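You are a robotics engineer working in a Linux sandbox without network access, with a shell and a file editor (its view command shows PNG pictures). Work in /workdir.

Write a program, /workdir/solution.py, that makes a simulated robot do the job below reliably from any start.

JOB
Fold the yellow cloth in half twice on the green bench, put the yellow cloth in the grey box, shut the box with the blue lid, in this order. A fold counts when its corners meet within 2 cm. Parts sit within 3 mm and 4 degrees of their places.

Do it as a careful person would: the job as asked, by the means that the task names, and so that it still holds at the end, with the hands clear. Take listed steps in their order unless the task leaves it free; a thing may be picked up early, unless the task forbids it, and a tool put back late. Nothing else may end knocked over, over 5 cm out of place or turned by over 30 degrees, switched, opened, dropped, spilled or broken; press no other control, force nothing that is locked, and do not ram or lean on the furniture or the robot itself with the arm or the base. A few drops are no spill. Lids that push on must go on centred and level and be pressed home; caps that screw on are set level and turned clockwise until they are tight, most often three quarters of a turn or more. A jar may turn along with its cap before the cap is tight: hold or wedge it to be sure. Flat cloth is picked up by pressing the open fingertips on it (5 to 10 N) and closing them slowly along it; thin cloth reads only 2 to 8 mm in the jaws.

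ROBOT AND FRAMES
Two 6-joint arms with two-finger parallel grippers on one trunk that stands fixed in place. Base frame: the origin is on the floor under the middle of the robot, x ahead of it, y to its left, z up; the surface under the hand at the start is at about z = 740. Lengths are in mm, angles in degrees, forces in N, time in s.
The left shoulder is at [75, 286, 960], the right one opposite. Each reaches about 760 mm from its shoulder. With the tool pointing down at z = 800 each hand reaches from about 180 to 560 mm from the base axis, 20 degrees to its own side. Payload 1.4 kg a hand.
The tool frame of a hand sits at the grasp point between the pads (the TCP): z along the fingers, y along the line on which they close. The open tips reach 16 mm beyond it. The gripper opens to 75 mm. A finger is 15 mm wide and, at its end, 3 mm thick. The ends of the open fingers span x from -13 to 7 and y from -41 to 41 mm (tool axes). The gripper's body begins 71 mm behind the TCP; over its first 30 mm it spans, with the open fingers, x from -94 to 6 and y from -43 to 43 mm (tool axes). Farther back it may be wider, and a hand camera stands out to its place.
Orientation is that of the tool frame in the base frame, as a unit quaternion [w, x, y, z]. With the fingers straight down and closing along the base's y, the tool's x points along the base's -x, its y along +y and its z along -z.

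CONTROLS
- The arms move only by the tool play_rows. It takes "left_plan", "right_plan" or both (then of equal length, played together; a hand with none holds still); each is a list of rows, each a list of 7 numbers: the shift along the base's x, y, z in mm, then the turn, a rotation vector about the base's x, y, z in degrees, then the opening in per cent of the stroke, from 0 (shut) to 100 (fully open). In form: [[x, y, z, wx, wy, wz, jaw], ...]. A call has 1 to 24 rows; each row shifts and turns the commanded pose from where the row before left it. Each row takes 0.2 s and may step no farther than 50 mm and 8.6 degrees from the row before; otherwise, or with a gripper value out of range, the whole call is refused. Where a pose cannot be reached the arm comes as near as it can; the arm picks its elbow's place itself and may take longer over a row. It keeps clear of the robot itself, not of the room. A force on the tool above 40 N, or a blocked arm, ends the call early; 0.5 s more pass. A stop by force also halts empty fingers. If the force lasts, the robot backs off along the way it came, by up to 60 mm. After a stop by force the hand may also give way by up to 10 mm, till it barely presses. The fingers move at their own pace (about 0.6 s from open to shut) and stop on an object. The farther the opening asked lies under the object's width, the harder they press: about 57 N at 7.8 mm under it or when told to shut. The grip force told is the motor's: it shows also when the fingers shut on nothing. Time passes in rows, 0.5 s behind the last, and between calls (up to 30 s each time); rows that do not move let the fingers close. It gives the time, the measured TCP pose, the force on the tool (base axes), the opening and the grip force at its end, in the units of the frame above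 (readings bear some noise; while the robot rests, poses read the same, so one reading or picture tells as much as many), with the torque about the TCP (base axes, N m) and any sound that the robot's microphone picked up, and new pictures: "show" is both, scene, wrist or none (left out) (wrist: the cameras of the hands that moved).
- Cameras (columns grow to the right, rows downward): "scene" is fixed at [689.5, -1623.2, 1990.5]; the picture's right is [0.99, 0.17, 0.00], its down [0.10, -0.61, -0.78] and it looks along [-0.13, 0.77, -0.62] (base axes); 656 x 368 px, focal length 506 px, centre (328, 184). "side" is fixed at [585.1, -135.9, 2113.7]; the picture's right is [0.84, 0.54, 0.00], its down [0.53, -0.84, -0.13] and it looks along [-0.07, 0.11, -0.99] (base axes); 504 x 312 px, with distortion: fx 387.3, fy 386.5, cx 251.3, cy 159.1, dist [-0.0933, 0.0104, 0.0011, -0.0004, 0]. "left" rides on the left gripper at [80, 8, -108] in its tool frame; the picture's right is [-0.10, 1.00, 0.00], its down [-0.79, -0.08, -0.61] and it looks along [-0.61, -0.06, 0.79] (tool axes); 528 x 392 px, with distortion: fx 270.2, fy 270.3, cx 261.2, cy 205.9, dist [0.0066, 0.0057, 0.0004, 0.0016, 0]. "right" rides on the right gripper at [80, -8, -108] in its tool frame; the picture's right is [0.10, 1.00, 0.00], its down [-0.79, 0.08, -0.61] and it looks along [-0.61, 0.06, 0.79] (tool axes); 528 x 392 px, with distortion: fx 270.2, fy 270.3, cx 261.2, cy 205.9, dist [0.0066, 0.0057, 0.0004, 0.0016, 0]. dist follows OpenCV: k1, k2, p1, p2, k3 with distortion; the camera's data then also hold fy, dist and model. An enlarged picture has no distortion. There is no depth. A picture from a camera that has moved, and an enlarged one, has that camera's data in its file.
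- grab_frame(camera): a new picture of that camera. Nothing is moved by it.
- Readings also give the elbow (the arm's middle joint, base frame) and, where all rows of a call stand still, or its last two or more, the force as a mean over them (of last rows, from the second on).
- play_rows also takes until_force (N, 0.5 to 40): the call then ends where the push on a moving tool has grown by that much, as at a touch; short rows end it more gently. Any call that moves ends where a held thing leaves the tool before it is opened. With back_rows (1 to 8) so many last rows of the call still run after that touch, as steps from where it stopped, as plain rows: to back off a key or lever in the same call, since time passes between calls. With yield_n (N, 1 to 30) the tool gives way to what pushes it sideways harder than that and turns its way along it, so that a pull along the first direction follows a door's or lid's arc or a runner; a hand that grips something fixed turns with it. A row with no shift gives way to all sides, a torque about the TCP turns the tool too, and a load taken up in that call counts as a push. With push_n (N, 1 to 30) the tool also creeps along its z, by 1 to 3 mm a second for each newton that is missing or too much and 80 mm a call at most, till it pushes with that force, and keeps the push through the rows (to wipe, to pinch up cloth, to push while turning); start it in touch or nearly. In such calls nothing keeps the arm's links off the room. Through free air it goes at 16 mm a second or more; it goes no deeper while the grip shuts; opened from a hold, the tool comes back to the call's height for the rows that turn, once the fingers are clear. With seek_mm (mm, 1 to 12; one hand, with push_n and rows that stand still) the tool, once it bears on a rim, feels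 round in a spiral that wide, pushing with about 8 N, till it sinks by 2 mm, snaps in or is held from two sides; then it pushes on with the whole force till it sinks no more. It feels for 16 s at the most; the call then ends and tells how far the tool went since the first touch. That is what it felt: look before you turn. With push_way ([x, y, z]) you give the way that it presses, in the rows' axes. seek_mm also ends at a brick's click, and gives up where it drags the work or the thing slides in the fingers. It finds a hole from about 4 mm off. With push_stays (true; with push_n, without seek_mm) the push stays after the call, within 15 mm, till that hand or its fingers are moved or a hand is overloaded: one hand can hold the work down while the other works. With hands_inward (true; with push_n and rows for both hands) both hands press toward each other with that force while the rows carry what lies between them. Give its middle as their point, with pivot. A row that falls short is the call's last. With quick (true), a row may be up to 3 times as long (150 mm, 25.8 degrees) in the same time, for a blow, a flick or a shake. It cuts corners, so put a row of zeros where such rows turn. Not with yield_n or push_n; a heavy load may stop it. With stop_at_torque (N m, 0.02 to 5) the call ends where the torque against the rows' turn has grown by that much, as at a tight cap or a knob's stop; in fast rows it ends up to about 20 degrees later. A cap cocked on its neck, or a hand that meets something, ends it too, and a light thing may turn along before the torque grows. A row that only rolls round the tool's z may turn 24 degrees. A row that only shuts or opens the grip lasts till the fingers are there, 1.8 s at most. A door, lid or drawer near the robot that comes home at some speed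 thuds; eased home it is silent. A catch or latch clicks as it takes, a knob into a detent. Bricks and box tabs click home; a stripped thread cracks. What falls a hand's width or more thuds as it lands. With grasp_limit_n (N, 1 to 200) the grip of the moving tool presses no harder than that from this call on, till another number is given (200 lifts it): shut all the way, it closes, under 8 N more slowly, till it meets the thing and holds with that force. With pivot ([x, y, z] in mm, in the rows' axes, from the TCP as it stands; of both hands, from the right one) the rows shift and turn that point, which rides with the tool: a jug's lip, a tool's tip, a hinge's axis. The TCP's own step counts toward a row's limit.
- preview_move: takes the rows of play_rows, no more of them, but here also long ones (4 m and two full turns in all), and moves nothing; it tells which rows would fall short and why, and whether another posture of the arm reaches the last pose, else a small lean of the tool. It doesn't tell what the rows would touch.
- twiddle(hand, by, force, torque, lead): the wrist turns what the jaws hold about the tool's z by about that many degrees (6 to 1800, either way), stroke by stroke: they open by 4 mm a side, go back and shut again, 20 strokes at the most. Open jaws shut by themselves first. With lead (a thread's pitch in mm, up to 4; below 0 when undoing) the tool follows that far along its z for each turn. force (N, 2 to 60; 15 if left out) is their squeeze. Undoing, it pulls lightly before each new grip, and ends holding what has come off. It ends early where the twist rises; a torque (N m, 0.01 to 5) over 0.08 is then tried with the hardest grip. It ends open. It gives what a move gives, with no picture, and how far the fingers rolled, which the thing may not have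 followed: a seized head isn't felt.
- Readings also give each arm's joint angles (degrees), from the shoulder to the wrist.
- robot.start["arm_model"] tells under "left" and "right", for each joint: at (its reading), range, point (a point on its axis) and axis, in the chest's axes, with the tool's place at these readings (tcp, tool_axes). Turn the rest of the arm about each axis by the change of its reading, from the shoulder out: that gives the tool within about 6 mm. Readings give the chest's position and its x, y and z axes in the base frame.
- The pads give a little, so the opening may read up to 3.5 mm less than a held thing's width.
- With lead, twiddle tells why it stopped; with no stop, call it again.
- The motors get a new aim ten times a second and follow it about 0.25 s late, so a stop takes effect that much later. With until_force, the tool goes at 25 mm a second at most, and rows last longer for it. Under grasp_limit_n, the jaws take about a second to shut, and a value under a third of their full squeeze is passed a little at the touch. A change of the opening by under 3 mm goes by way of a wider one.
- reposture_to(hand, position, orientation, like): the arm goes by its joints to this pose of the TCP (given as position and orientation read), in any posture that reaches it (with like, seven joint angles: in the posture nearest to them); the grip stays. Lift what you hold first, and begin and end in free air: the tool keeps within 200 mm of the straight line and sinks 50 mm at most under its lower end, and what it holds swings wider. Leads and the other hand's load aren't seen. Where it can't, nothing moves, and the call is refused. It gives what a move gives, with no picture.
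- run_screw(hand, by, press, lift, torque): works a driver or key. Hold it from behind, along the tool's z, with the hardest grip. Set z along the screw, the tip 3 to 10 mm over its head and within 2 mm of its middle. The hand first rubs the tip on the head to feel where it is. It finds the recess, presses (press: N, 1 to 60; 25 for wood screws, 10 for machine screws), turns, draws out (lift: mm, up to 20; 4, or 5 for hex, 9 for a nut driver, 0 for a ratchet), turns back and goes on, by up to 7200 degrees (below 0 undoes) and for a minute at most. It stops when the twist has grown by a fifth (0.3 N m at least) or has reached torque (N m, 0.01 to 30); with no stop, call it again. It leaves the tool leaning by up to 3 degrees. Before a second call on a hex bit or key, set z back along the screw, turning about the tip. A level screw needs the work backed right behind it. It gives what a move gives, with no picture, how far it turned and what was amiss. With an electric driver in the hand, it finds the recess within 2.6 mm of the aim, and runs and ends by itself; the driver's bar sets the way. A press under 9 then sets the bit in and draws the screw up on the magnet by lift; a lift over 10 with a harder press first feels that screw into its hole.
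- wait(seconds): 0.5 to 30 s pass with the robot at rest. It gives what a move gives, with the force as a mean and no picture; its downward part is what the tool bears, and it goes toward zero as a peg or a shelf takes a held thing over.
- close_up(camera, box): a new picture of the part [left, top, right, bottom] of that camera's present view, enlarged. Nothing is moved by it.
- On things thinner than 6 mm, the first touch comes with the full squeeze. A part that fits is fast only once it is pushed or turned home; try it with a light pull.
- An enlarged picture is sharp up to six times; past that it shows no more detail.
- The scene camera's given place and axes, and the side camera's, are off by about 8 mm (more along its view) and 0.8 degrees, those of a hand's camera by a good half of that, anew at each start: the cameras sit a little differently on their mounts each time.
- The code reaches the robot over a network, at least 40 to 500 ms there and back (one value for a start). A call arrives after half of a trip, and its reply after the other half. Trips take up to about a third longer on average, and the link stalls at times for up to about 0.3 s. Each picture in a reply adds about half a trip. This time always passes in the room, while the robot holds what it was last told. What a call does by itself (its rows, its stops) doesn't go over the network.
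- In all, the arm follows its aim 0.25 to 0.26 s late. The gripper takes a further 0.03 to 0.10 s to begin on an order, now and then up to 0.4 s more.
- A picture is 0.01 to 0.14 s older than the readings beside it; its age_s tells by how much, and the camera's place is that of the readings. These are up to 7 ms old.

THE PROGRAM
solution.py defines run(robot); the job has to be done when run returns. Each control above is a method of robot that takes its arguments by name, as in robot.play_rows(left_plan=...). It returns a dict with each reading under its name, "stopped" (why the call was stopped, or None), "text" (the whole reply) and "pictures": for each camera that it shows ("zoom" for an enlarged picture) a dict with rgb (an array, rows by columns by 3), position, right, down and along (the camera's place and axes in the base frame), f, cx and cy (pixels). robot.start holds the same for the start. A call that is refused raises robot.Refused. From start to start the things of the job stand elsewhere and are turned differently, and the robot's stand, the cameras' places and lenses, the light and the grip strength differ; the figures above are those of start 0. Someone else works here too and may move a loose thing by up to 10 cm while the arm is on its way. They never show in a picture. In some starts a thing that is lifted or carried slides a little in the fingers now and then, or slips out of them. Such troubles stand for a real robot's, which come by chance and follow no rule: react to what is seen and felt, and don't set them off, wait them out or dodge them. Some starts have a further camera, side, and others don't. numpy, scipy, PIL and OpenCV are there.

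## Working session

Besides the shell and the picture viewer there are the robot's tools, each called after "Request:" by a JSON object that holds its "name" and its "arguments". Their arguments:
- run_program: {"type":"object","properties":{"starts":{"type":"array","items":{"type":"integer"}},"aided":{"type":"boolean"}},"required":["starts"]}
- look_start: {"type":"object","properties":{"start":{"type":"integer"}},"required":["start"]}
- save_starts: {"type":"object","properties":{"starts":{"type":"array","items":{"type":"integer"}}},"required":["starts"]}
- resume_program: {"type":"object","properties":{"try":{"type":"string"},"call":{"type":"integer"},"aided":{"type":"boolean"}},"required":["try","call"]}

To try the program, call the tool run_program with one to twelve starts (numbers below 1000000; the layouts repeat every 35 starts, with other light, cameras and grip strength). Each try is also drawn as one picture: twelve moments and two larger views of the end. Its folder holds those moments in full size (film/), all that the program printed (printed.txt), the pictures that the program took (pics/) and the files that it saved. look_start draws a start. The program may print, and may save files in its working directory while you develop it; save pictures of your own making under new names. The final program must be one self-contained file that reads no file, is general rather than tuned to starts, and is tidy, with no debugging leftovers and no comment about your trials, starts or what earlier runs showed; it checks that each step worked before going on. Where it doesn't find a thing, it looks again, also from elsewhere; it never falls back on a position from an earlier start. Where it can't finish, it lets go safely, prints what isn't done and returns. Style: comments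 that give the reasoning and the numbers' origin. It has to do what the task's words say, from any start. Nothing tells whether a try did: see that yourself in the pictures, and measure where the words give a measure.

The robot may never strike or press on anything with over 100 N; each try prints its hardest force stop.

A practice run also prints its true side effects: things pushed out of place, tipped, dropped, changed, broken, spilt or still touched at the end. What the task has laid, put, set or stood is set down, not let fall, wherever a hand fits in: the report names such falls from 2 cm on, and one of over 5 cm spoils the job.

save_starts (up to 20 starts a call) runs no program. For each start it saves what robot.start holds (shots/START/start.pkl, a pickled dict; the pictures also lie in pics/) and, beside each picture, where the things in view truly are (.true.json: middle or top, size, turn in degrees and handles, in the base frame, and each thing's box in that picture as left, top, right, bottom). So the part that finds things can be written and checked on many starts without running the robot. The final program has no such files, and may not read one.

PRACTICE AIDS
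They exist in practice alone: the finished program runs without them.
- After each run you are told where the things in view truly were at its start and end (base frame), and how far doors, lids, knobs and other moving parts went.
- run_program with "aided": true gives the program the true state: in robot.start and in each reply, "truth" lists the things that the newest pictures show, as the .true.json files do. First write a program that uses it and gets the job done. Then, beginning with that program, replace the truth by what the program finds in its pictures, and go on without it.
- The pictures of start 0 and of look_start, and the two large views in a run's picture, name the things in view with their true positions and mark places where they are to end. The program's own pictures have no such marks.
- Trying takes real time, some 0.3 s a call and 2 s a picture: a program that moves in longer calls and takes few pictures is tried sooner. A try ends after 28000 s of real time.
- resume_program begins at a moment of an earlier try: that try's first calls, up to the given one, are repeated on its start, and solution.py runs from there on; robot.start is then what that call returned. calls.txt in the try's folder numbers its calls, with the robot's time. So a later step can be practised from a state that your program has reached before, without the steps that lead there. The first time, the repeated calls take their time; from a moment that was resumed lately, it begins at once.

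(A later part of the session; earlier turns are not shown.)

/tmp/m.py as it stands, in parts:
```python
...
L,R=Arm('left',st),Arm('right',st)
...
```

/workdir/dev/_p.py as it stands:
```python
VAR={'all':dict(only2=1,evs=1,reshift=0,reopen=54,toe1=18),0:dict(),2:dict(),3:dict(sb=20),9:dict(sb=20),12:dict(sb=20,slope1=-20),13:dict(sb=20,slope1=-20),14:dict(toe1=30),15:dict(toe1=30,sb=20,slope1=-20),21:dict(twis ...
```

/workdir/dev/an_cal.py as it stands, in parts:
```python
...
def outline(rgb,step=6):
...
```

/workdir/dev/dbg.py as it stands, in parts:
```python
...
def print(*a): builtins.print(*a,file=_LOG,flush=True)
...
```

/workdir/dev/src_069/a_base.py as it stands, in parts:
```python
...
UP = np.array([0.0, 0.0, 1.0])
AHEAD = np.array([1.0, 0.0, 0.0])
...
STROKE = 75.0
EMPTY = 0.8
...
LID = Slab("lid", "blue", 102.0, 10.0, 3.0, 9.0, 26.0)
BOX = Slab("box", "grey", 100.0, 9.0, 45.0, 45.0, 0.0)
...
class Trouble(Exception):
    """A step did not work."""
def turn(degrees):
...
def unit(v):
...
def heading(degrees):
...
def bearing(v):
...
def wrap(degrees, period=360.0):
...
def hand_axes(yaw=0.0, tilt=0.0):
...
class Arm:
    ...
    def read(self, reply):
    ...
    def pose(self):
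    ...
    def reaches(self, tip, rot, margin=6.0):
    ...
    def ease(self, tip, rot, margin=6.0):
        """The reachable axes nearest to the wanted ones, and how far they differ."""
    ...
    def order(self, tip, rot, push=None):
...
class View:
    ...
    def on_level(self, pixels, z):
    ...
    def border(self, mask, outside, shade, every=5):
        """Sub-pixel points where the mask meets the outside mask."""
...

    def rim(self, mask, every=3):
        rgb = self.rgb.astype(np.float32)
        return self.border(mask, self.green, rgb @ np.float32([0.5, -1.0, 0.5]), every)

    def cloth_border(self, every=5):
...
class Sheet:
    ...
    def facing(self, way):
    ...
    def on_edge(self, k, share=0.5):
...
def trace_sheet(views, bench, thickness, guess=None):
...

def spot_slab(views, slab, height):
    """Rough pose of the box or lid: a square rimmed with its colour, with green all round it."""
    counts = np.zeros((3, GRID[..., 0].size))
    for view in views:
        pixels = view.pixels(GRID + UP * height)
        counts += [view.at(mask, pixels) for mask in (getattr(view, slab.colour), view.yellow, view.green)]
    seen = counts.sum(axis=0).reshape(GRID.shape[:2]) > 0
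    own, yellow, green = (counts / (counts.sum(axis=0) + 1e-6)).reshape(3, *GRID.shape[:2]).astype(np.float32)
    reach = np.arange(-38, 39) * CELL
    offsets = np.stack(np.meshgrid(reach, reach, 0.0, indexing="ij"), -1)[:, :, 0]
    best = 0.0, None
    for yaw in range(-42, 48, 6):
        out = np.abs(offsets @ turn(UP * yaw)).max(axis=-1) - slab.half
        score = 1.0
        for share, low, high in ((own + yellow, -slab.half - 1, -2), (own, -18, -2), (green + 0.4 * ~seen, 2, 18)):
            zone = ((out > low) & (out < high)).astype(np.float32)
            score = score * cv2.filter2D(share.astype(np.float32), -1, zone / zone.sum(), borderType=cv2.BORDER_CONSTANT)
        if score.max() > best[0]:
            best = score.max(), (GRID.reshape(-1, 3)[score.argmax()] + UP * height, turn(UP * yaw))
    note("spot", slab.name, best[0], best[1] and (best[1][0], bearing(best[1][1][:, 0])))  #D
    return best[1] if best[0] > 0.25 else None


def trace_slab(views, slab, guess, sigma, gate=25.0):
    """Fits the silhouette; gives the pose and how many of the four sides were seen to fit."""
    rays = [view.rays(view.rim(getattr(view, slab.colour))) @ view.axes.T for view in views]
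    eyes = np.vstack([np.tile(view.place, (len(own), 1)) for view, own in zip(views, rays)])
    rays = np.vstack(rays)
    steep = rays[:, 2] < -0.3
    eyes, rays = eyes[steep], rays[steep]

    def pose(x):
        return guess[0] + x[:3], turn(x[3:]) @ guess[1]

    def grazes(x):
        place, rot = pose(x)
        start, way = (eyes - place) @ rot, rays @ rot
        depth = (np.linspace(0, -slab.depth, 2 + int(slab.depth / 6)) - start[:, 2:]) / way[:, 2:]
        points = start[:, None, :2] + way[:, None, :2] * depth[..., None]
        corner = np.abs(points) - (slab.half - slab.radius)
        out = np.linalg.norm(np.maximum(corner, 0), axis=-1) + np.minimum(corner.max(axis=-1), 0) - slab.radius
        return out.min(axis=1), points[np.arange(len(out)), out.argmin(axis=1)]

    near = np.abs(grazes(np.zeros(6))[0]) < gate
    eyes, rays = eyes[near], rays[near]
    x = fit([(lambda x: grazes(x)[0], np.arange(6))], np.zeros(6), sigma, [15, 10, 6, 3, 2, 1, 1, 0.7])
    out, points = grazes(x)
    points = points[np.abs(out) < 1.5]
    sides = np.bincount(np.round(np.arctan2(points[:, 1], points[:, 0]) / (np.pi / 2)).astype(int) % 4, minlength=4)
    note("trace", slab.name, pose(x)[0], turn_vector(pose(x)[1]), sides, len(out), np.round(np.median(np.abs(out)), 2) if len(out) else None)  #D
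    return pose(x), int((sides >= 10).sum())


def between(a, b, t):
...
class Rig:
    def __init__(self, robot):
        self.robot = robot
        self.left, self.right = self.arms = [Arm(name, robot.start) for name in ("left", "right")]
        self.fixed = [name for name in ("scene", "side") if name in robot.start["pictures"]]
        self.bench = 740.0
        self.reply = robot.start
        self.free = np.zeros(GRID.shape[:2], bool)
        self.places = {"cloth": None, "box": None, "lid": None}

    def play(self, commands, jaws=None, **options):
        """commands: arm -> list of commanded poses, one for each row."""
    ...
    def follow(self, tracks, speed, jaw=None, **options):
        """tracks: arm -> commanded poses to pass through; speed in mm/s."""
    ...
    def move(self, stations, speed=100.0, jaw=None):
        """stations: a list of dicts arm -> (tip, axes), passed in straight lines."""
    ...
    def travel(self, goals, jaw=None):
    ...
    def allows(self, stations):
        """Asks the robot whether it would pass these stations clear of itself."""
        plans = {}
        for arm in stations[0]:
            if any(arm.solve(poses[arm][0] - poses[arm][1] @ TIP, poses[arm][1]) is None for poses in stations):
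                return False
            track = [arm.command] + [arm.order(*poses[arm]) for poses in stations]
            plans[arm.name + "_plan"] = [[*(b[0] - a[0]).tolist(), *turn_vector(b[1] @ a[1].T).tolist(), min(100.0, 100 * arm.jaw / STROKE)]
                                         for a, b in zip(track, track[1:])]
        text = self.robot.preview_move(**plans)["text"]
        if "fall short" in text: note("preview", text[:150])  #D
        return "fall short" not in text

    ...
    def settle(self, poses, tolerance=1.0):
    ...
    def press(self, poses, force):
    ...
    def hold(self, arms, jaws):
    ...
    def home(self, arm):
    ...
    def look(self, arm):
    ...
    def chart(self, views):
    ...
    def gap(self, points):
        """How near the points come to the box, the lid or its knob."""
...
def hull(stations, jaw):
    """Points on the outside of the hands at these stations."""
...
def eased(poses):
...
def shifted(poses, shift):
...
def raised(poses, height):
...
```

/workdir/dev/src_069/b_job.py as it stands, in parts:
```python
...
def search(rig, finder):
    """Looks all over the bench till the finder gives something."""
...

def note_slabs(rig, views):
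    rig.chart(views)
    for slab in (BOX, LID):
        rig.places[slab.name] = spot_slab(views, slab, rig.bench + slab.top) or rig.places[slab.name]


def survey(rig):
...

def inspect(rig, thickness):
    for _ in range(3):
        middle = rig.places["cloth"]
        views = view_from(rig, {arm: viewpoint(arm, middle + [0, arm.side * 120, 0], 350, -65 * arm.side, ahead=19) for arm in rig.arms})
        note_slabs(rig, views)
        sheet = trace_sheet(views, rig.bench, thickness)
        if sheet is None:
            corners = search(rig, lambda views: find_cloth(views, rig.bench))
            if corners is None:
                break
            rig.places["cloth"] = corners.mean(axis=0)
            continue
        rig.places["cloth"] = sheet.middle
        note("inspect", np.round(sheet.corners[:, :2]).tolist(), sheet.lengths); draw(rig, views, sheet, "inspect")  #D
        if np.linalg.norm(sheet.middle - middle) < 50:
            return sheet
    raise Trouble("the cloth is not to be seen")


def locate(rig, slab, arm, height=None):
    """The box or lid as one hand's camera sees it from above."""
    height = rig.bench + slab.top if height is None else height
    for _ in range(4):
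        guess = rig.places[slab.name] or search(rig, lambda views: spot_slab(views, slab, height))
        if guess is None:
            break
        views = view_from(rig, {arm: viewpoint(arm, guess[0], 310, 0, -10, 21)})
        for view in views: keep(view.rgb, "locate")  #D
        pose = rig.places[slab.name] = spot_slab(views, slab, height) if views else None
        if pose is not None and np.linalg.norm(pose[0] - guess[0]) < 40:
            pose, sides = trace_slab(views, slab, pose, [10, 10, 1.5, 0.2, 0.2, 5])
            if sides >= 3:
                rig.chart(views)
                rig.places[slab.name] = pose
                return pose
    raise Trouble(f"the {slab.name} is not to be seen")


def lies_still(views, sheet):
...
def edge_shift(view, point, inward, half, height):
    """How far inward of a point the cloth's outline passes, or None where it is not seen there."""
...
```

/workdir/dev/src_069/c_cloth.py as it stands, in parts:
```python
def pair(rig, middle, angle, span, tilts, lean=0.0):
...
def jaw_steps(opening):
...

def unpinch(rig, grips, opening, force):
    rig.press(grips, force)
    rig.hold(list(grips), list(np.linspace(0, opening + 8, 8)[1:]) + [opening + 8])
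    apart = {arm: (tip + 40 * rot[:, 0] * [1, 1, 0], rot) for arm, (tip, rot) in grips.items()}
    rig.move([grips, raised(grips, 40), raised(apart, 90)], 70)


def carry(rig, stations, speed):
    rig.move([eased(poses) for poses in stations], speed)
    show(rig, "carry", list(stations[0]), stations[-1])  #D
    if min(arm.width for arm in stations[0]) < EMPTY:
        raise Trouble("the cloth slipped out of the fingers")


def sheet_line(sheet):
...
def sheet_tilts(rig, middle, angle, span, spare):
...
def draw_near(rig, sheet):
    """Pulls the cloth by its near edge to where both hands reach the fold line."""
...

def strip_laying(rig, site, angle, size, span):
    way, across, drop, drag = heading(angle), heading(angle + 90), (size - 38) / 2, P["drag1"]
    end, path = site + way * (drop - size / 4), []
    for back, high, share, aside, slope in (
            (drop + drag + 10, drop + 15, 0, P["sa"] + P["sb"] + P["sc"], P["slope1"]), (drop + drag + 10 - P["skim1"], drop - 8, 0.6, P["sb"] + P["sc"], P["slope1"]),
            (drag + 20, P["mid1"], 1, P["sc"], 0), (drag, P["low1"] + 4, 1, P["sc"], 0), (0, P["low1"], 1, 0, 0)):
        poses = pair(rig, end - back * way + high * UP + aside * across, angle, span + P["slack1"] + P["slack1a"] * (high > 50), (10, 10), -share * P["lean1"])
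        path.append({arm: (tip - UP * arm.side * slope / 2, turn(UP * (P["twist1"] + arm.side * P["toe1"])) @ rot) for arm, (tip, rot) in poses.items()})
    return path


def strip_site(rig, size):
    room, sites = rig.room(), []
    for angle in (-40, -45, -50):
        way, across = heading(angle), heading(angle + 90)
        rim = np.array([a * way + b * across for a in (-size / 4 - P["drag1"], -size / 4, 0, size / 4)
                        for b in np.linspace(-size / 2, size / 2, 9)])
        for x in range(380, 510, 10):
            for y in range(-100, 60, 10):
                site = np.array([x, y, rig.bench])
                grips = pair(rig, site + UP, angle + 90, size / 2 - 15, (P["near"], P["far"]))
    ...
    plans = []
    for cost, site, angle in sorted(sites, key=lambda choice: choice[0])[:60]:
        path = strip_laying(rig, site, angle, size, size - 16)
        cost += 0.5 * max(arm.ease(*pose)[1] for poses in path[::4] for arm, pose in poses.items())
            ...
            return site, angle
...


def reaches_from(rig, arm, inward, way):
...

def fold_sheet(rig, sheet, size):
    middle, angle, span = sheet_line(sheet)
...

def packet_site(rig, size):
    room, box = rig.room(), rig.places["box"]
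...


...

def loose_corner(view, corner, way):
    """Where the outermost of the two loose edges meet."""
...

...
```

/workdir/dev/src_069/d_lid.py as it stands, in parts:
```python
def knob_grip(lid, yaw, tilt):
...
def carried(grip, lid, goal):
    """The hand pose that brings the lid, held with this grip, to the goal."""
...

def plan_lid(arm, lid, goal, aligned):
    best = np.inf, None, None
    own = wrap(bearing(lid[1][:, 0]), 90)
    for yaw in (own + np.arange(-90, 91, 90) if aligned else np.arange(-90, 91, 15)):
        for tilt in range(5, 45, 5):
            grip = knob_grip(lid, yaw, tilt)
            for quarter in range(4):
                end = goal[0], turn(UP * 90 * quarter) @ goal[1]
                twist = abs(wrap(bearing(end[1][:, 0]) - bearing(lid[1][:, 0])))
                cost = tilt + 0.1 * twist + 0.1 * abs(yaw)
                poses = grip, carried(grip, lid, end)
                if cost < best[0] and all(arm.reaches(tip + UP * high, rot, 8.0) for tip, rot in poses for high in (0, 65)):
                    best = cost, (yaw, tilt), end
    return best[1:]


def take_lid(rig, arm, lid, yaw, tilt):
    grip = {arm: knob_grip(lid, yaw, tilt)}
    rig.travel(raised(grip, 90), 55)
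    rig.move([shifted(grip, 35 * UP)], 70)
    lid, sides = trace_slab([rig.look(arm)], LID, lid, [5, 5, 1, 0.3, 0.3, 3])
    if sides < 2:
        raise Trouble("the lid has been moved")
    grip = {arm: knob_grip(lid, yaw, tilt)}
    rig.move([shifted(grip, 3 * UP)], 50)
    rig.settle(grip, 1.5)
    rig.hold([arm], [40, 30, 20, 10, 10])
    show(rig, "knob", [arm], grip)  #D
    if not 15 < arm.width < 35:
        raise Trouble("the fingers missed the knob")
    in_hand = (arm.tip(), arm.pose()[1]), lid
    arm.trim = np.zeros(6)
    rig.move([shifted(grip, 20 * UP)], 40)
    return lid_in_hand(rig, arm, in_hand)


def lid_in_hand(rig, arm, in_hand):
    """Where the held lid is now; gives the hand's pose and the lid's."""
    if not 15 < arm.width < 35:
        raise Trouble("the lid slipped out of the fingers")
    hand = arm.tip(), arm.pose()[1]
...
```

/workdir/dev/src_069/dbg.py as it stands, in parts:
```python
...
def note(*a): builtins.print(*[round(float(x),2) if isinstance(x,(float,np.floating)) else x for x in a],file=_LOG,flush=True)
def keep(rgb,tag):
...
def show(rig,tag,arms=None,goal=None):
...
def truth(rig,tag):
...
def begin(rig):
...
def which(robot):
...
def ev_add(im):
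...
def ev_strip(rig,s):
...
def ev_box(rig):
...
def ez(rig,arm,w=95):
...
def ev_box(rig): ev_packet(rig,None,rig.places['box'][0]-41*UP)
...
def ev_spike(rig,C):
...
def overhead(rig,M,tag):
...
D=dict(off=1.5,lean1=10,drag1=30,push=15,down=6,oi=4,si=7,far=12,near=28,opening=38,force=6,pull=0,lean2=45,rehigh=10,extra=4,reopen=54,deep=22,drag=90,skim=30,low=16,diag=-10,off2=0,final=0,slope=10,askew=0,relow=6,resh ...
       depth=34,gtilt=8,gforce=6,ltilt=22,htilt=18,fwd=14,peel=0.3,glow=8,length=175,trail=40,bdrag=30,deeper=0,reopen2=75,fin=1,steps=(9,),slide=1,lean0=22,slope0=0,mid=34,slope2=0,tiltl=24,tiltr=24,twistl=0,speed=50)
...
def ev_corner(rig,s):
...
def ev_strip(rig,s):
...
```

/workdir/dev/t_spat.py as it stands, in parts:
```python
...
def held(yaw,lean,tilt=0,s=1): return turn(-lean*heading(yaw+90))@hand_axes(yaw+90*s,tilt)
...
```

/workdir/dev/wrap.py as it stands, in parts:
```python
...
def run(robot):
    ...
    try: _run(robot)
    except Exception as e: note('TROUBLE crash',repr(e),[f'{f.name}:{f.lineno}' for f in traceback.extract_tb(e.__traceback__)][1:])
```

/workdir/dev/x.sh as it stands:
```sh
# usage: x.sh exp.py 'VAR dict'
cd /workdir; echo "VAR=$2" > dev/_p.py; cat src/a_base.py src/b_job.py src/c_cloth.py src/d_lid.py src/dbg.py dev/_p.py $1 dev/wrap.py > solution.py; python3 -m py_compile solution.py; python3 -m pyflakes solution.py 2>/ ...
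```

```bash
cd /workdir && python3 - <<'E'
import re
s=open('src/a_base.py').read()
s=s.replace('''def spot_slab(views, slab, height):''','''def spot_slab(views, slab, height, least=0.25):''').replace("return best[1] if best[0] > 0.25 else None","return best[1] if best[0] > least else None")
s=s.replace('''    def rim(self, mask, every=3):
        rgb = self.rgb.astype(np.float32)
        return self.border(mask, self.green, rgb @ np.float32([0.5, -1.0, 0.5]), every)
''','''    def rim(self, colour):
        rgb = self.rgb.astype(np.float32)
        return self.border(getattr(self, colour), self.green, rgb @ np.float32([0.5, -1.0, 0.5]), 3)
''').replace("view.rim(getattr(view, slab.colour))","view.rim(slab.colour)")
s=s.replace('''        self.places = {"cloth": None, "box": None, "lid": None}
''','''        self.places = {"cloth": None, "box": None, "lid": None}
        self.size = None
''')
s=s.replace('''                row = re.search(r"row (\\d+)", stopped)
                if not (row and "left the tool" in stopped and all(arm.width > EMPTY for arm in commands)):
                    return False
                done = min(part.start + int(row.group(1)), count - 1)
''','''                row = re.search(r"row (\\d+)", stopped)
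                if row and "left the tool" in stopped and all(arm.width > EMPTY for arm in commands):
                    done = min(part.start + int(row.group(1)), count - 1)
                elif stopped or max(map(float, re.findall(r"short by ([\\d.]+) mm", self.reply["text"])), default=99) > 12:
                    return False
''')
s=s.replace('''        if "fall short" in text: note("preview", text[:150])  #D
''','''        if "fall short" in text: note("preview", text[:150])  #D
''')
open('src/a_base.py','w').write(s)

s=open('src/b_job.py').read()
s=s.replace('''def note_slabs(rig, views):
    rig.chart(views)
    for slab in (BOX, LID):
        rig.places[slab.name] = spot_slab(views, slab, rig.bench + slab.top) or rig.places[slab.name]
''','''def note_slabs(rig, views, least):
    rig.chart(views)
    for slab in (BOX, LID):
        rig.places[slab.name] = spot_slab(views, slab, rig.bench + slab.top, least) or rig.places[slab.name]
''').replace("            note_slabs(rig, views)\n            rig.places[\"cloth\"] = sheet.middle\n","            note_slabs(rig, views, 0.25)\n            rig.places[\"cloth\"], rig.size = sheet.middle, sheet.lengths.mean()\n").replace("        note_slabs(rig, views)\n","        note_slabs(rig, views, 0.45)\n")
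s=s.replace("def inspect(rig, thickness):","def inspect(rig):").replace("trace_sheet(views, rig.bench, thickness)","trace_sheet(views, rig.bench, 10.0)")
s=s.replace('''                rig.places[slab.name] = pose
                return pose
''','''                rig.places[slab.name] = pose
                return pose, views[0]
''')
open('src/b_job.py','w').write(s)

s=open('src/c_cloth.py').read()
# fold 1
old=s[s.index("def strip_laying"):s.index("def strip_site")]
s=s.replace(old,'''def strip_laying(rig, site, angle, span):
    way, across, drop, drag = heading(angle), heading(angle + 90), (rig.size - 38) / 2, P["drag1"]
    end, path = site + way * (drop - rig.size / 4), []
    for back, high, aside, slope, lean in (
            (drop + drag + 10, drop + 15, P["sa"] + P["sb"], P["slope1"], 0), (drop + drag - 5, drop - 8, P["sb"], P["slope1"], 6),
            (drag + 20, 30, 0, 0, 10), (drag, 20, 0, 0, 10), (0, 16, 0, 0, 10)):
        poses = pair(rig, end - back * way + high * UP + aside * across, angle, span, (10, 10), -lean)
        path.append({arm: (tip - UP * arm.side * slope / 2, turn(UP * toe) @ rot) for (arm, (tip, rot)), toe in zip(poses.items(), P["toes"])})
    return path


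''')
s=s.replace("def strip_site(rig, size):\n    room, sites = rig.room(), []","def strip_site(rig):\n    room, size, sites = rig.room(), rig.size, []").replace("strip_laying(rig, site, angle, size, size - 16)","strip_laying(rig, site, angle, size - 16)")
old=s[s.index("def fold_sheet"):s.index("def packet_site")]
s=s.replace(old,'''def fold_sheet(rig, sheet):
    middle, angle, span = sheet_line(sheet)
    tilts, opening = sheet_tilts(rig, middle, angle, span, 4), P["open1"]
    if tilts is None:
        draw_near(rig, sheet)
        return
    rig.travel(raised(pair(rig, middle, angle, span + 40, tilts), 100), opening)
    site, final = strip_site(rig)
    views = [rig.look(arm) for arm in rig.arms]
    if not lies_still(views, sheet):
        raise Trouble("the cloth has been moved")
    sheet = trace_sheet(views, rig.bench, 1.5, sheet.corners)
    middle, angle, span = sheet_line(sheet)
    grips = pair(rig, middle, angle, span, tilts)
    grips = {arm: (tip + off * heading(angle), rot) for (arm, (tip, rot)), off in zip(grips.items(), P["offs"])}
    rig.move([raised(grips, 60), shifted(grips, 7 * UP)], 80)
    rig.settle(shifted(grips, 7 * UP))
    if not lies_still([rig.look(arm) for arm in rig.arms], sheet):
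        raise Trouble("the cloth has been moved")
    rig.press(grips, 7)
    rig.hold(rig.arms, jaw_steps(opening))
    flaps = [length for arm in rig.arms for length in reaches_from(rig, arm, -14 * arm.side * heading(angle + 90), heading(angle))]
    note("extent", flaps, [arm.width for arm in rig.arms])  #D
    if not all(EMPTY < arm.width < 10 for arm in rig.arms):
        unpinch(rig, grips, opening, 7)
        raise Trouble("the fingers did not get the cloth")
    for arm in rig.arms:
        arm.trim = np.zeros(6)
    rig.move([grips], 80)
    span += 8
    path = strip_laying(rig, site, final, span)
    over = np.mean([tip for tip, _ in path[0].values()], axis=0)
    top = over[2] - middle[2]
    carry(rig, [pair(rig, middle + high * UP, angle, span, tilts) for high in (15, 60, 100, top)], 70)
    start = middle + top * UP
    carry(rig, [pair(rig, start + t * (over - start) + 35 * math.sin(math.pi * t) ** 0.5 * UP, angle + t * (final - angle),
                     span, tilts + t * (10 - tilts)) for t in (0.15, 0.5, 0.85)] + [path[0]], 90)
    rig.places["cloth"] = site
    carry(rig, path[1:], 50)
    way, jaws = heading(final), [5, 10, 16, 24, 30]
    track = [eased(shifted(path[-1], way * jaw / 2)) for jaw in jaws]
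    rig.play({arm: [arm.order(*poses[arm]) for poses in track] for arm in rig.arms}, jaws)
    end = shifted(path[-1], way * (15 + P["push"]) - P["down"] * UP)
    rig.move([eased(end), raised(end, 22), raised(end, 70)], 60)


''')
old=s[s.index("def packet_site"):s.index("def loose_corner")]
s=s.replace(old,'''def packet_laying(rig, site, span):
    drop, drag = (rig.size - 38) / 2, P["drag"]
    end, path = site - AHEAD * (drop - rig.size / 4), []
    for back, high, aside, lean, slope in (
            (drop + drag + 10, drop + 12, P["diag"], 22, 0), (drop + drag - 30, drop - 14, P["diag"], 26, P["slope"]),
            (drag - 5, 34, 0, 45, P["slope"]), (drag - 30, 22, 0, 45, 0), (0, 16, 0, 45, 0)):
        poses = pair(rig, end + [back, aside, high], 0, span, (24, 24), lean)
        path.append({arm: (tip - UP * arm.side * slope / 2, turn(UP * toe) @ rot) for (arm, (tip, rot)), toe in zip(poses.items(), P["toes2"])})
    return path


def packet_site(rig):
    room, box, quarter = rig.room(), rig.places["box"], rig.size / 4
    rim = np.array([[a, b, 0] for a in (-quarter, 0, quarter, quarter + P["drag"]) for b in (-quarter, 0, quarter + 10)])
    wanted = np.array([np.clip(box[0][0], 440, 460), max(-30, box[0][1] + BOX.half + quarter + 150), rig.bench])
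    sites = [wanted + [x, y, 0] for x in range(-30, 40, 10) for y in range(-40, 70, 10)]
    sites.sort(key=lambda site: 3 * max(0, 20 - room(site + rim).min()) + np.linalg.norm(site - wanted))
    for site in sites[:30]:
        path = [eased(poses) for poses in packet_laying(rig, site, 2 * quarter - 30)]
        if rig.gap(hull(path, 30)) > 10 and rig.allows(path):
            note("packet site", site, site - wanted)  #D
            return site
    raise Trouble("there is no room to lay the cloth")


def strip_ends(rig, strip):
    """The middles of the strip's open edge (left hand) and of its spine (right hand), and the way between them."""
    near = strip.facing(heading(135))
    out = unit(strip.normals[near] - strip.normals[near - 2])
    centre = (strip.on_edge((near + 1) % 4) + strip.on_edge((near + 3) % 4)) / 2
    return {arm: centre + out * ((strip.on_edge(k % 4) - centre) @ out) for arm, k in zip(rig.arms, (near, near + 2))}, out


def strip_grips(rig, ends, insets, high, tilts=(28, 12)):
    out = unit(ends[rig.left] - ends[rig.right])
    a, b = ends[rig.left] - insets[0] * out, ends[rig.right] + insets[1] * out
    return eased(pair(rig, (a + b) / 2 + high * UP, bearing(out) - 90, (a - b) @ out, tilts))


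def deepen(rig, ends, grips):
    """Lifts the ridge a little and takes it anew, farther in, with the left hand."""
    left, out = rig.left, unit(ends[rig.left] - ends[rig.right])
    ridge, deep = (strip_grips(rig, ends, (inset, P["si"]), 10, (32, 20)) for inset in (P["oi"], P["deep"]))
    low = {left: (deep[left][0] + (P["relow"] - 10) * UP + P["reshift"] * np.cross(out, UP), deep[left][1])}
    rig.move([grips, shifted(ridge, 4 * UP), ridge], 60)
    rig.hold([left], [10, 25, P["reopen"], P["reopen"]])
    rig.move([{left: shifted(poses, 4 * UP)[left]} for poses in (ridge, deep)] + [low], 50)
    rig.settle(low, 1.5)
    rig.hold([left], jaw_steps(P["reopen"]))
    if left.width > 10:
        rig.hold([left], [P["reopen"]] * 2 + jaw_steps(P["reopen"]))
    left.trim = np.zeros(6)
    note("regrip", reaches_from(rig, left, -30 * out, np.cross(out, UP)), left.width, rig.right.width)  #D
    return deep


def pinch_strip(rig, ends, out):
    left, right, opening = rig.left, rig.right, P["opening"]
    near = strip_grips(rig, ends, (-6, -4), 26)
    rig.move([near], 80)
    rig.settle(near, 2)
    for arm in rig.arms:
        shift = edge_shift(rig.look(arm), ends[arm], -arm.side * out, opening / 2 + 8, 1)
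        note("edge again", arm.name, shift)  #D
        if shift is None:
            raise Trouble("the cloth has been moved")
        ends[arm] = ends[arm] - arm.side * shift * out
    hands = rig.arms
    for inset in P["oi"] + np.array([0, -1.5, 1.5]):
        grips = strip_grips(rig, ends, (inset, P["si"]), 1)
        edge = {left: grips[left]}
        rig.move([{arm: shifted(grips, 9 * UP)[arm] for arm in hands}], 80, opening)
        rig.settle(shifted(edge, 9 * UP), 0.7)
        rig.press({arm: grips[arm] for arm in hands}, P["force"])
        rig.hold(hands, jaw_steps(opening))
        note("extents", [reaches_from(rig, arm, -arm.side * 30 * out, np.cross(out, UP)) for arm in hands], left.width, right.width)  #D
        if not EMPTY < right.width < 12:
            break
        for arm in hands:
            arm.trim = np.zeros(6)
        if 1.85 < left.width < 12:
            grips = deepen(rig, ends, grips)
            if 2.7 < left.width < 12 and right.width > EMPTY:
                return grips
            grips = strip_grips(rig, ends, (P["deep"], P["si"]), 1)
        hands = [left]
        rig.move([grips], 40)
        rig.press({left: grips[left]}, P["force"])
        rig.hold(hands, list(np.linspace(0, opening + 8, 8)[1:]) + [opening + 8])
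        rig.move([{left: shifted(grips, high * UP)[left]} for high in (0, 22)], 60)
    unpinch(rig, grips, opening, P["force"])
    raise Trouble("the fingers did not get both layers")


def fold_strip(rig, strip):
    if rig.places["box"] is None:
        locate(rig, BOX, rig.right)
    ends, out = strip_ends(rig, strip)
    rig.travel(strip_grips(rig, ends, (-10, -10), 70), P["opening"])
    site = packet_site(rig)
    a, b = (tip for tip, _ in pinch_strip(rig, ends, out).values())
    middle, angle, span = (a + b) / 2, bearing(out) - 90, np.linalg.norm(a - b)
    path = packet_laying(rig, site, span)
    over = np.mean([tip for tip, _ in path[0].values()], axis=0)
    top = over[2] - middle[2]
    carry(rig, [pair(rig, middle + high * UP, angle, span, tilts) for high, tilts in ((15, (30, 21)), (60, (24, 24)), (100, (24, 24)), (top, (24, 24)))], 70)
    start = middle + top * UP
    carry(rig, [pair(rig, start + t * (over - start) + 25 * math.sin(math.pi * t) ** 0.5 * UP, (1 - t) * angle, span, (24, 24), t * 22)
                for t in (0.15, 0.5, 0.85)] + [path[0]], 90)
    rig.places["cloth"] = site
    carry(rig, path[1:], 50)
    rig.hold(rig.arms, [5, 10, 16, 16])
    backs, jaws = (5, 12, 20, 28, 36, 44, 50, 50), (18, 22, 28, 36, 44, 52, 56, 56)
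    track = [eased({arm: (tip - back * rot[:, 2], rot) for arm, (tip, rot) in eased(path[-1]).items()}) for back in backs]
    rig.play({arm: [arm.order(*poses[arm]) for poses in track] for arm in rig.arms}, jaws)
    part(rig, track[-1])


''')
old=s[s.index("def unpinch"):s.index("def carry")]
s=s.replace(old,'''def part(rig, poses):
    """Takes the hands up and away from each other."""
    rig.move([raised({arm: (tip + 40 * rot[:, 0] * [1, 1, 0], rot) for arm, (tip, rot) in poses.items()}, 70)], 70)


def unpinch(rig, grips, opening, force):
    rig.press(grips, force)
    rig.hold(list(grips), list(np.linspace(0, opening + 8, 8)[1:]) + [opening + 8])
    rig.move([grips, raised(grips, 30)], 70)
    part(rig, shifted(grips, 30 * UP))


''')
old=s[s.index("def loose_corner"):]
s=s.replace(old,'''def folds(rig, sheet):
    """How often the cloth is halved, by the lengths of its outline."""
    sides = sorted((sheet.lengths[:2] + sheet.lengths[2:]) / 2 / rig.size)
    if not all(0.4 < side < 0.6 or side > 0.85 for side in sides):
        raise Trouble("the cloth lies crumpled")
    return sum(side < 0.6 for side in sides)


def fold(rig):
    sheet = survey(rig) if rig.size is None else inspect(rig)
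    count = folds(rig, sheet)
    stage(rig, count, sheet)  #D
    if count < 2:
        (fold_sheet, fold_strip)[count](rig, sheet)
    return count == 2


def loose_corner(view, corner, way):
    """Where the outermost of the two loose edges meet."""
    seen = view.on_level(view.cloth_border(1), corner[2] + 2) - corner
    seen = seen[np.linalg.norm(seen, axis=1) < 50]
    if len(seen) < 40:
        raise Trouble("the cloth has been moved")
    return corner + sum(np.percentile(seen @ side, 97) * side for side in (heading(way - 45), heading(way + 45)))


def find_grip(rig, packet):
    arm = rig.right
    k = int(np.argmax((packet.corners - packet.middle) @ heading(45)))
    way = bearing(packet.normals[k] + packet.normals[k - 1])
    above = {arm: (packet.corners[k] - P["depth"] * heading(way) + 35 * UP, hand_axes(way, 8))}
    rig.travel({**raised(above, 35), rig.left: rig.home(rig.left)}, STROKE)
    rig.move([eased(above)], 70)
    rig.settle(eased(above), 2)
    corner = loose_corner(rig.look(arm), packet.corners[k], way)
    note("corner", way, corner - packet.corners[k], arm.ease(above[arm][0] - 35 * UP, above[arm][1])[1])  #D
    return corner - P["depth"] * heading(way), way


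def gather(rig, grip, way):
    """Sweeps the corner's layers together from both sides, farther in each time till all four are held."""
    arm = rig.right
    grips = eased({arm: (grip, hand_axes(way, 8))})
    rig.move([shifted(grips, 35 * UP), shifted(grips, 9 * UP)], 60, STROKE)
    rig.settle(shifted(grips, 9 * UP))
    for step in P["steps"]:
        if step:
            rig.hold([arm], [15, 30, 45, 60, STROKE, STROKE])
            grips = shifted(grips, -step * heading(way))
            rig.move([shifted(grips, 2 * UP)], 30)
            rig.settle(shifted(grips, 2 * UP))
        rig.press(grips, 6)
        ez(rig, arm)  #D
        rig.hold([arm], list(np.linspace(STROKE, 0, 20)[1:]) + [0, 0])
        arm.trim = np.zeros(6)
        rig.move([grips], 60)
        note("gather", arm.width)  #D
        if arm.width > P["all4"]:
            break
    return grips


def square_up(rig, packet):
    arm = rig.right
    grip, way = find_grip(rig, packet)
    grips = gather(rig, grip, way)
    rig.hold([arm], [8, 16, 24, 32, 40, 40])
    rig.move([raised(grips, 40), raised(grips, 80)], 60)
    return grips[arm][0], way


def pack(rig, grip, way):
    arm, box = rig.right, rig.places["box"]
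    grip = gather(rig, grip, way)[arm][0]
    final = -45 + wrap(bearing(box[1][:, 0]), 90)
    middle = box[0] * [1, 1, 0] + rig.bench * UP
    path = [{arm: (middle + along * heading(final) + high * UP, hand_axes(final, 18 if high > 100 else 22))} for along, high in (
        (-200, 170), (-172, 110), (-135, 72), (-60, P["cross"]), (20, P["cross"] - 10), (P["end"] - 27, 25), (P["end"], 12))]
    rise = [grip + up * UP - 0.3 * min(up, 160) * heading(way) for up in (15, 110, 170)]
    over = path[0][arm][0]
    carry(rig, [{arm: (place, hand_axes(way, tilt))} for place, tilt in zip(rise, (8, 18, 18))], 70)
    carry(rig, [{arm: (rise[-1] + t * (over - rise[-1]), hand_axes(way + t * (final - way), 18))} for t in (0.25, 0.5, 0.75, 1)], 90)
    carry(rig, path[1:4], 50)
    carry(rig, path[4:], 50)
    rig.hold([arm], [8, 14, 20, 26, 32, 32])
    rig.move([raised(path[-1], 40), raised(path[-1], 80)], 60)


def tuck(rig, box, over):
    """Draws cloth that lies over the rim in, with a fingertip on the cloth inside."""
    arm = rig.right
    side = box[1] @ np.r_[np.clip(over[:2], -52, 52), 0]
    start = {arm: ((box[0] + side) * [1, 1, 0] + UP * (rig.bench + 10), hand_axes(0, 15))}
    end = shifted(start, -30 * unit(side))
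    rig.travel(raised(start, 90), 0)
    rig.move([eased(start)], 50)
    rig.follow({arm: [arm.order(*eased(poses)[arm], -4 * UP) for poses in (start, end)]}, 30)
    rig.move([raised(end, 10), raised(end, 90)], 60)


def stow(rig):
    box, view = locate(rig, BOX, rig.right)
    rows, columns = np.nonzero(ndimage.binary_opening(view.yellow, iterations=2))
    seen = (view.on_level(np.c_[columns, rows], box[0][2]) - box[0]) @ box[1]
    out = np.abs(seen[:, :2]).max(axis=1) - BOX.half
    note("in box", (out < -3).sum(), ((out > -3) & (out < 40)).sum(), out[out < 40].max() if (out < 40).any() else None)  #D
    if (out < -3).sum() < 2000:
        packet = inspect(rig)
        grip, way = square_up(rig, packet)
        stage(rig, 3, (grip, way))  #D
        pack(rig, grip, way)
        stage(rig, 4, None)  #D
        return False
    over = seen[(out > -3) & (out < 40)]
    if len(over) > 15:
        tuck(rig, box, over.mean(axis=0))
    return len(over) <= 15
''')
open('src/c_cloth.py','w').write(s)

s=open('src/d_lid.py').read()
old=s[s.index("def plan_lid"):]
s=s.replace(old,'''def plan_lid(arm, lid, goal, aligned):
    best = np.inf, None, None
    own = wrap(bearing(lid[1][:, 0]), 90)
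    for yaw in (own + np.arange(-90, 91, 90) if aligned else np.arange(-90, 91, 15)):
        for tilt in range(5, 30 if aligned else 55, 5):
            grip = knob_grip(lid, yaw, tilt)
            for quarter in range(4):
                end = goal[0], turn(UP * 90 * quarter) @ goal[1]
                twist = abs(wrap(bearing(end[1][:, 0]) - bearing(lid[1][:, 0])))
                cost = tilt + 0.1 * twist + 0.1 * abs(yaw)
                poses = grip, carried(grip, lid, end)
                if cost < best[0] and all(arm.reaches(tip + UP * high, rot, 8.0 if tilt < 35 else 4.0)
                                          for tip, rot in poses for high in (0, 65 if aligned else 35)):
                    best = cost, (yaw, tilt), end
    return best[1:]


def take_lid(rig, arm, lid, yaw, tilt):
    grip = {arm: knob_grip(lid, yaw, tilt)}
    rig.travel(raised(grip, 90), 55)
    rig.move([shifted(grip, 35 * UP)], 70)
    lid, sides = trace_slab([rig.look(arm)], LID, lid, [5, 5, 1, 0.3, 0.3, 3])
    if sides < 2:
        raise Trouble("the lid has been moved")
    grip = {arm: knob_grip(lid, yaw, tilt)}
    rig.move([shifted(grip, 3 * UP)], 50)
    rig.settle(grip, 1.5)
    rig.hold([arm], [40, 30, 20, 10, 10])
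    show(rig, "knob", [arm], grip)  #D
    if not 15 < arm.width < 35:
        raise Trouble("the fingers missed the knob")
    in_hand = (arm.tip(), arm.pose()[1]), lid
    arm.trim = np.zeros(6)
    rig.move([shifted(grip, 20 * UP)], 40)
    return lid_in_hand(rig, arm, in_hand)


def lid_in_hand(rig, arm, in_hand):
    """Where the held lid is now; gives the hand's pose and the lid's."""
    if not 15 < arm.width < 35:
        raise Trouble("the lid slipped out of the fingers")
    hand = arm.tip(), arm.pose()[1]
    view = rig.look(arm)
    keep(view.rgb, "held"); note("expect", carried(in_hand[1], in_hand[0], hand)[0], arm.width)  #D
    lid, sides = trace_slab([view], LID, carried(in_hand[1], in_hand[0], hand), [3, 3, 1.5, 1, 1, 3])
    return hand, lid


def release_lid(rig, arm):
    rig.hold([arm], [28, 34, 42, 50, 50])
    arm.trim = np.zeros(6)
    hand = {arm: (arm.tip(), arm.pose()[1])}
    rig.move([raised(hand, 40), raised(hand, 90)], 70)


def relay(rig, arm, lid):
    room = rig.room()
    rim = np.array([[a, b, 0] for a in (-1, 0, 1) for b in (-1, 0, 1)]) * LID.half
    sites = [np.array([x, y, rig.bench + LID.top]) for x in range(340, 500, 10) for y in range(-80, 90, 10)]
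    site = min(sites, key=lambda site: 3 * max(0, 25 - room(site + rim).min()) + math.hypot(site[0] - 400, site[1]))
    grip, goal = plan_lid(arm, lid, (site, np.eye(3)), False)
    note("relay", site, grip)  #D
    if grip is None:
        raise Trouble("the lid is out of reach")
    hand, lid = take_lid(rig, arm, lid, *grip)
    over = np.r_[goal[0][:2], max(lid[0][2], goal[0][2] + 14)], goal[1]
    rig.places["lid"] = goal
    rig.move([{arm: carried(hand, lid, between(lid, over, t))} for t in (0.25, 0.5, 0.75, 1)], 100)
    hand, lid = lid_in_hand(rig, arm, (hand, lid))
    poses = {arm: carried(hand, lid, goal)}
    rig.move([shifted(poses, 3 * UP)], 40)
    rig.press(poses, 3)
    show(rig, "set", [arm], poses)  #D
    rig.move([poses], 40)
    release_lid(rig, arm)


def put_on(rig, lid, grip, goal):
    arm = rig.right
    hand, lid = take_lid(rig, arm, lid, *grip)
    over = goal[0] + 16 * UP, goal[1]
    high = np.r_[lid[0][:2], max(lid[0][2], over[0][2])], lid[1]
    rig.move([{arm: carried(hand, lid, high)}], 60)
    rig.places["lid"] = goal
    rig.move([{arm: carried(hand, lid, between(high, over, t))} for t in (0.25, 0.5, 0.75, 1)], 100)
    hand, lid = lid_in_hand(rig, arm, (hand, lid))
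    poses = {arm: carried(hand, lid, goal)}
    rig.move([shifted(poses, 10 * UP)], 30)
    rig.settle(shifted(poses, 10 * UP), 0.7)
    truth(rig, "above")  #D
    rig.press(poses, 5)
    show(rig, "seat", [arm], poses); truth(rig, "seat")  #D
    rig.press(poses, 12)
    show(rig, "home", [arm], poses); truth(rig, "home")  #D
    rig.move([poses], 40)
    release_lid(rig, arm)


def seat_miss(lid, box):
    """How far the lid is from its seat: sideways and in height (mm), turned and tipped (degrees)."""
    miss = lid[0] - box[0] - UP * LID.depth
    return (math.hypot(*miss[:2]), abs(miss[2]), abs(wrap(bearing(lid[1][:, 0]) - bearing(box[1][:, 0]), 90)),
            math.degrees(math.acos(min(1.0, lid[1][2, 2]))))


def shut(rig):
    guess, box = rig.places["lid"], rig.places["box"]
    arm = rig.left if guess is None or guess[0][1] > 110 else rig.right
    rig.travel({other: rig.home(other) for other in rig.arms if other is not arm})
    lid = locate(rig, LID, arm, None if guess is None else guess[0][2])[0]
    note("seat miss", np.round(seat_miss(lid, box), 1))  #D
    if np.all(np.array(seat_miss(lid, box)) < [3, 3, 2, 1.5]):
        return True
    grip = None
    if arm is rig.right and lid[0][2] < rig.bench + LID.top + 5:
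        box = locate(rig, BOX, arm)[0]
        grip, goal = plan_lid(arm, lid, (box[0] + UP * LID.depth, box[1]), True)
        note("put on", grip)  #D
    if grip is None:
        relay(rig, arm, lid)
    else:
        put_on(rig, lid, grip, goal)
    return False


def let_go(rig):
    """Sets down whatever the hands hold, opens them and takes them clear."""
    holding = [arm for arm in rig.arms if arm.width > max(EMPTY, arm.jaw + 1)]
    for arm in rig.arms:
        arm.trim = np.zeros(6)
    if holding:
        drop = max(0.0, min(arm.tip()[2] for arm in holding) - rig.bench - 12)
        rig.follow({arm: [(arm.command[0] - drop * UP, arm.command[1])] for arm in holding}, 40, until_force=15)
    for arm in rig.arms:
        rig.hold([arm], [max(arm.width, jaw) for jaw in (10, 20, 30, 40, 45, 45)])
    lift = {arm: max(0.0, rig.bench + 110 - arm.tip()[2]) * UP for arm in rig.arms}
    rig.follow({arm: [(arm.command[0] + lift[arm] + [0, aside * arm.side, 0], arm.command[1]) for aside in (0, 50)] for arm in rig.arms}, 70)


def persist(rig, step, rounds):
    """Each round of a step looks first, and says so if it finds its work done; else it acts."""
    for _ in range(rounds):
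        try:
            if step(rig):
                return True
        except (Trouble, rig.robot.Refused) as trouble:
            print(f"{step.__name__}: {trouble}")
            note("TROUBLE", step.__name__, trouble)  #D
            let_go(rig)
    return False


def run(robot):
    rig = Rig(robot)
    setup(rig)  #D
    steps = [(fold, 8, "fold the cloth in half twice"), (stow, 6, "put the cloth in the box"), (shut, 10, "shut the box")]
    while steps and persist(rig, *steps[0][:2]):
        steps.pop(0)
    rig.travel({arm: rig.home(arm) for arm in rig.arms})
    print("Not done: " + "; ".join(step[2] for step in steps) if steps else "Done.")
    note("END", len(steps))  #D
''')
open('src/d_lid.py','w').write(s)

s=open('src/dbg.py').read()
s+='''
D.update(toes=(32,-16),toes2=(0,0),sa=20,sb=10,slope1=-15,open1=36,offs=(0.5,-1),reshift=-1,reopen=54,depth=32,steps=(0,8,7,6),all4=5.1,final=0,push=15)
class Done(BaseException): pass
def setup(rig):
    global P
    robot=rig.robot; begin(rig); V=VAR.get(which(robot),{}); R=np.random.default_rng(int(abs(robot.start['pictures']['scene']['position'][0])*1000)); V={**{k:v[R.integers(len(v))] for k,v in VAR.get('rand',{}).items()},**V}; P={**D,**VAR.get('all',{}),**V}; note('VAR',V)
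def stage(rig,n,x):
    if n==1 and P.get('evs'): ev_strip(rig,x)
    if n==2:
        ev_corner(rig,x)
        if P.get('only2'): raise Done
    if n==3:
        grip,way=x; a=rig.right; M=rig.places['cloth']; rig.travel({a:rig.home(a)}); overhead(rig,M,'q'); im=cv2.imread('o_q.png')[...,::-1]; ev_add(np.clip(im*3.-2.*cv2.GaussianBlur(im,(0,0),3),0,255).astype(np.uint8))
        if P.get('spike'): ev_spike(rig,grip+18*heading(way))
        rig.travel(eased({a:(grip+70*UP,hand_axes(way,10))}),65)
    if n==4:
        ev_box(rig)
        if P.get('only4'): raise Done
'''
open('src/dbg.py','w').write(s)
open('dev/e.py','w').write('')
E
cat dev/wrap.py; sed -i 's/except Exception/except BaseException/' dev/wrap.py; bash dev/x.sh dev/e.py "{'all':dict(spike=1)}"
```

```text
_run=run
def run(robot):
    import traceback
    try: _run(robot)
    except Exception as e: note('TROUBLE crash',repr(e),[f'{f.name}:{f.lineno}' for f in traceback.extract_tb(e.__traceback__)][1:])
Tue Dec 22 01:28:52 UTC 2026
```

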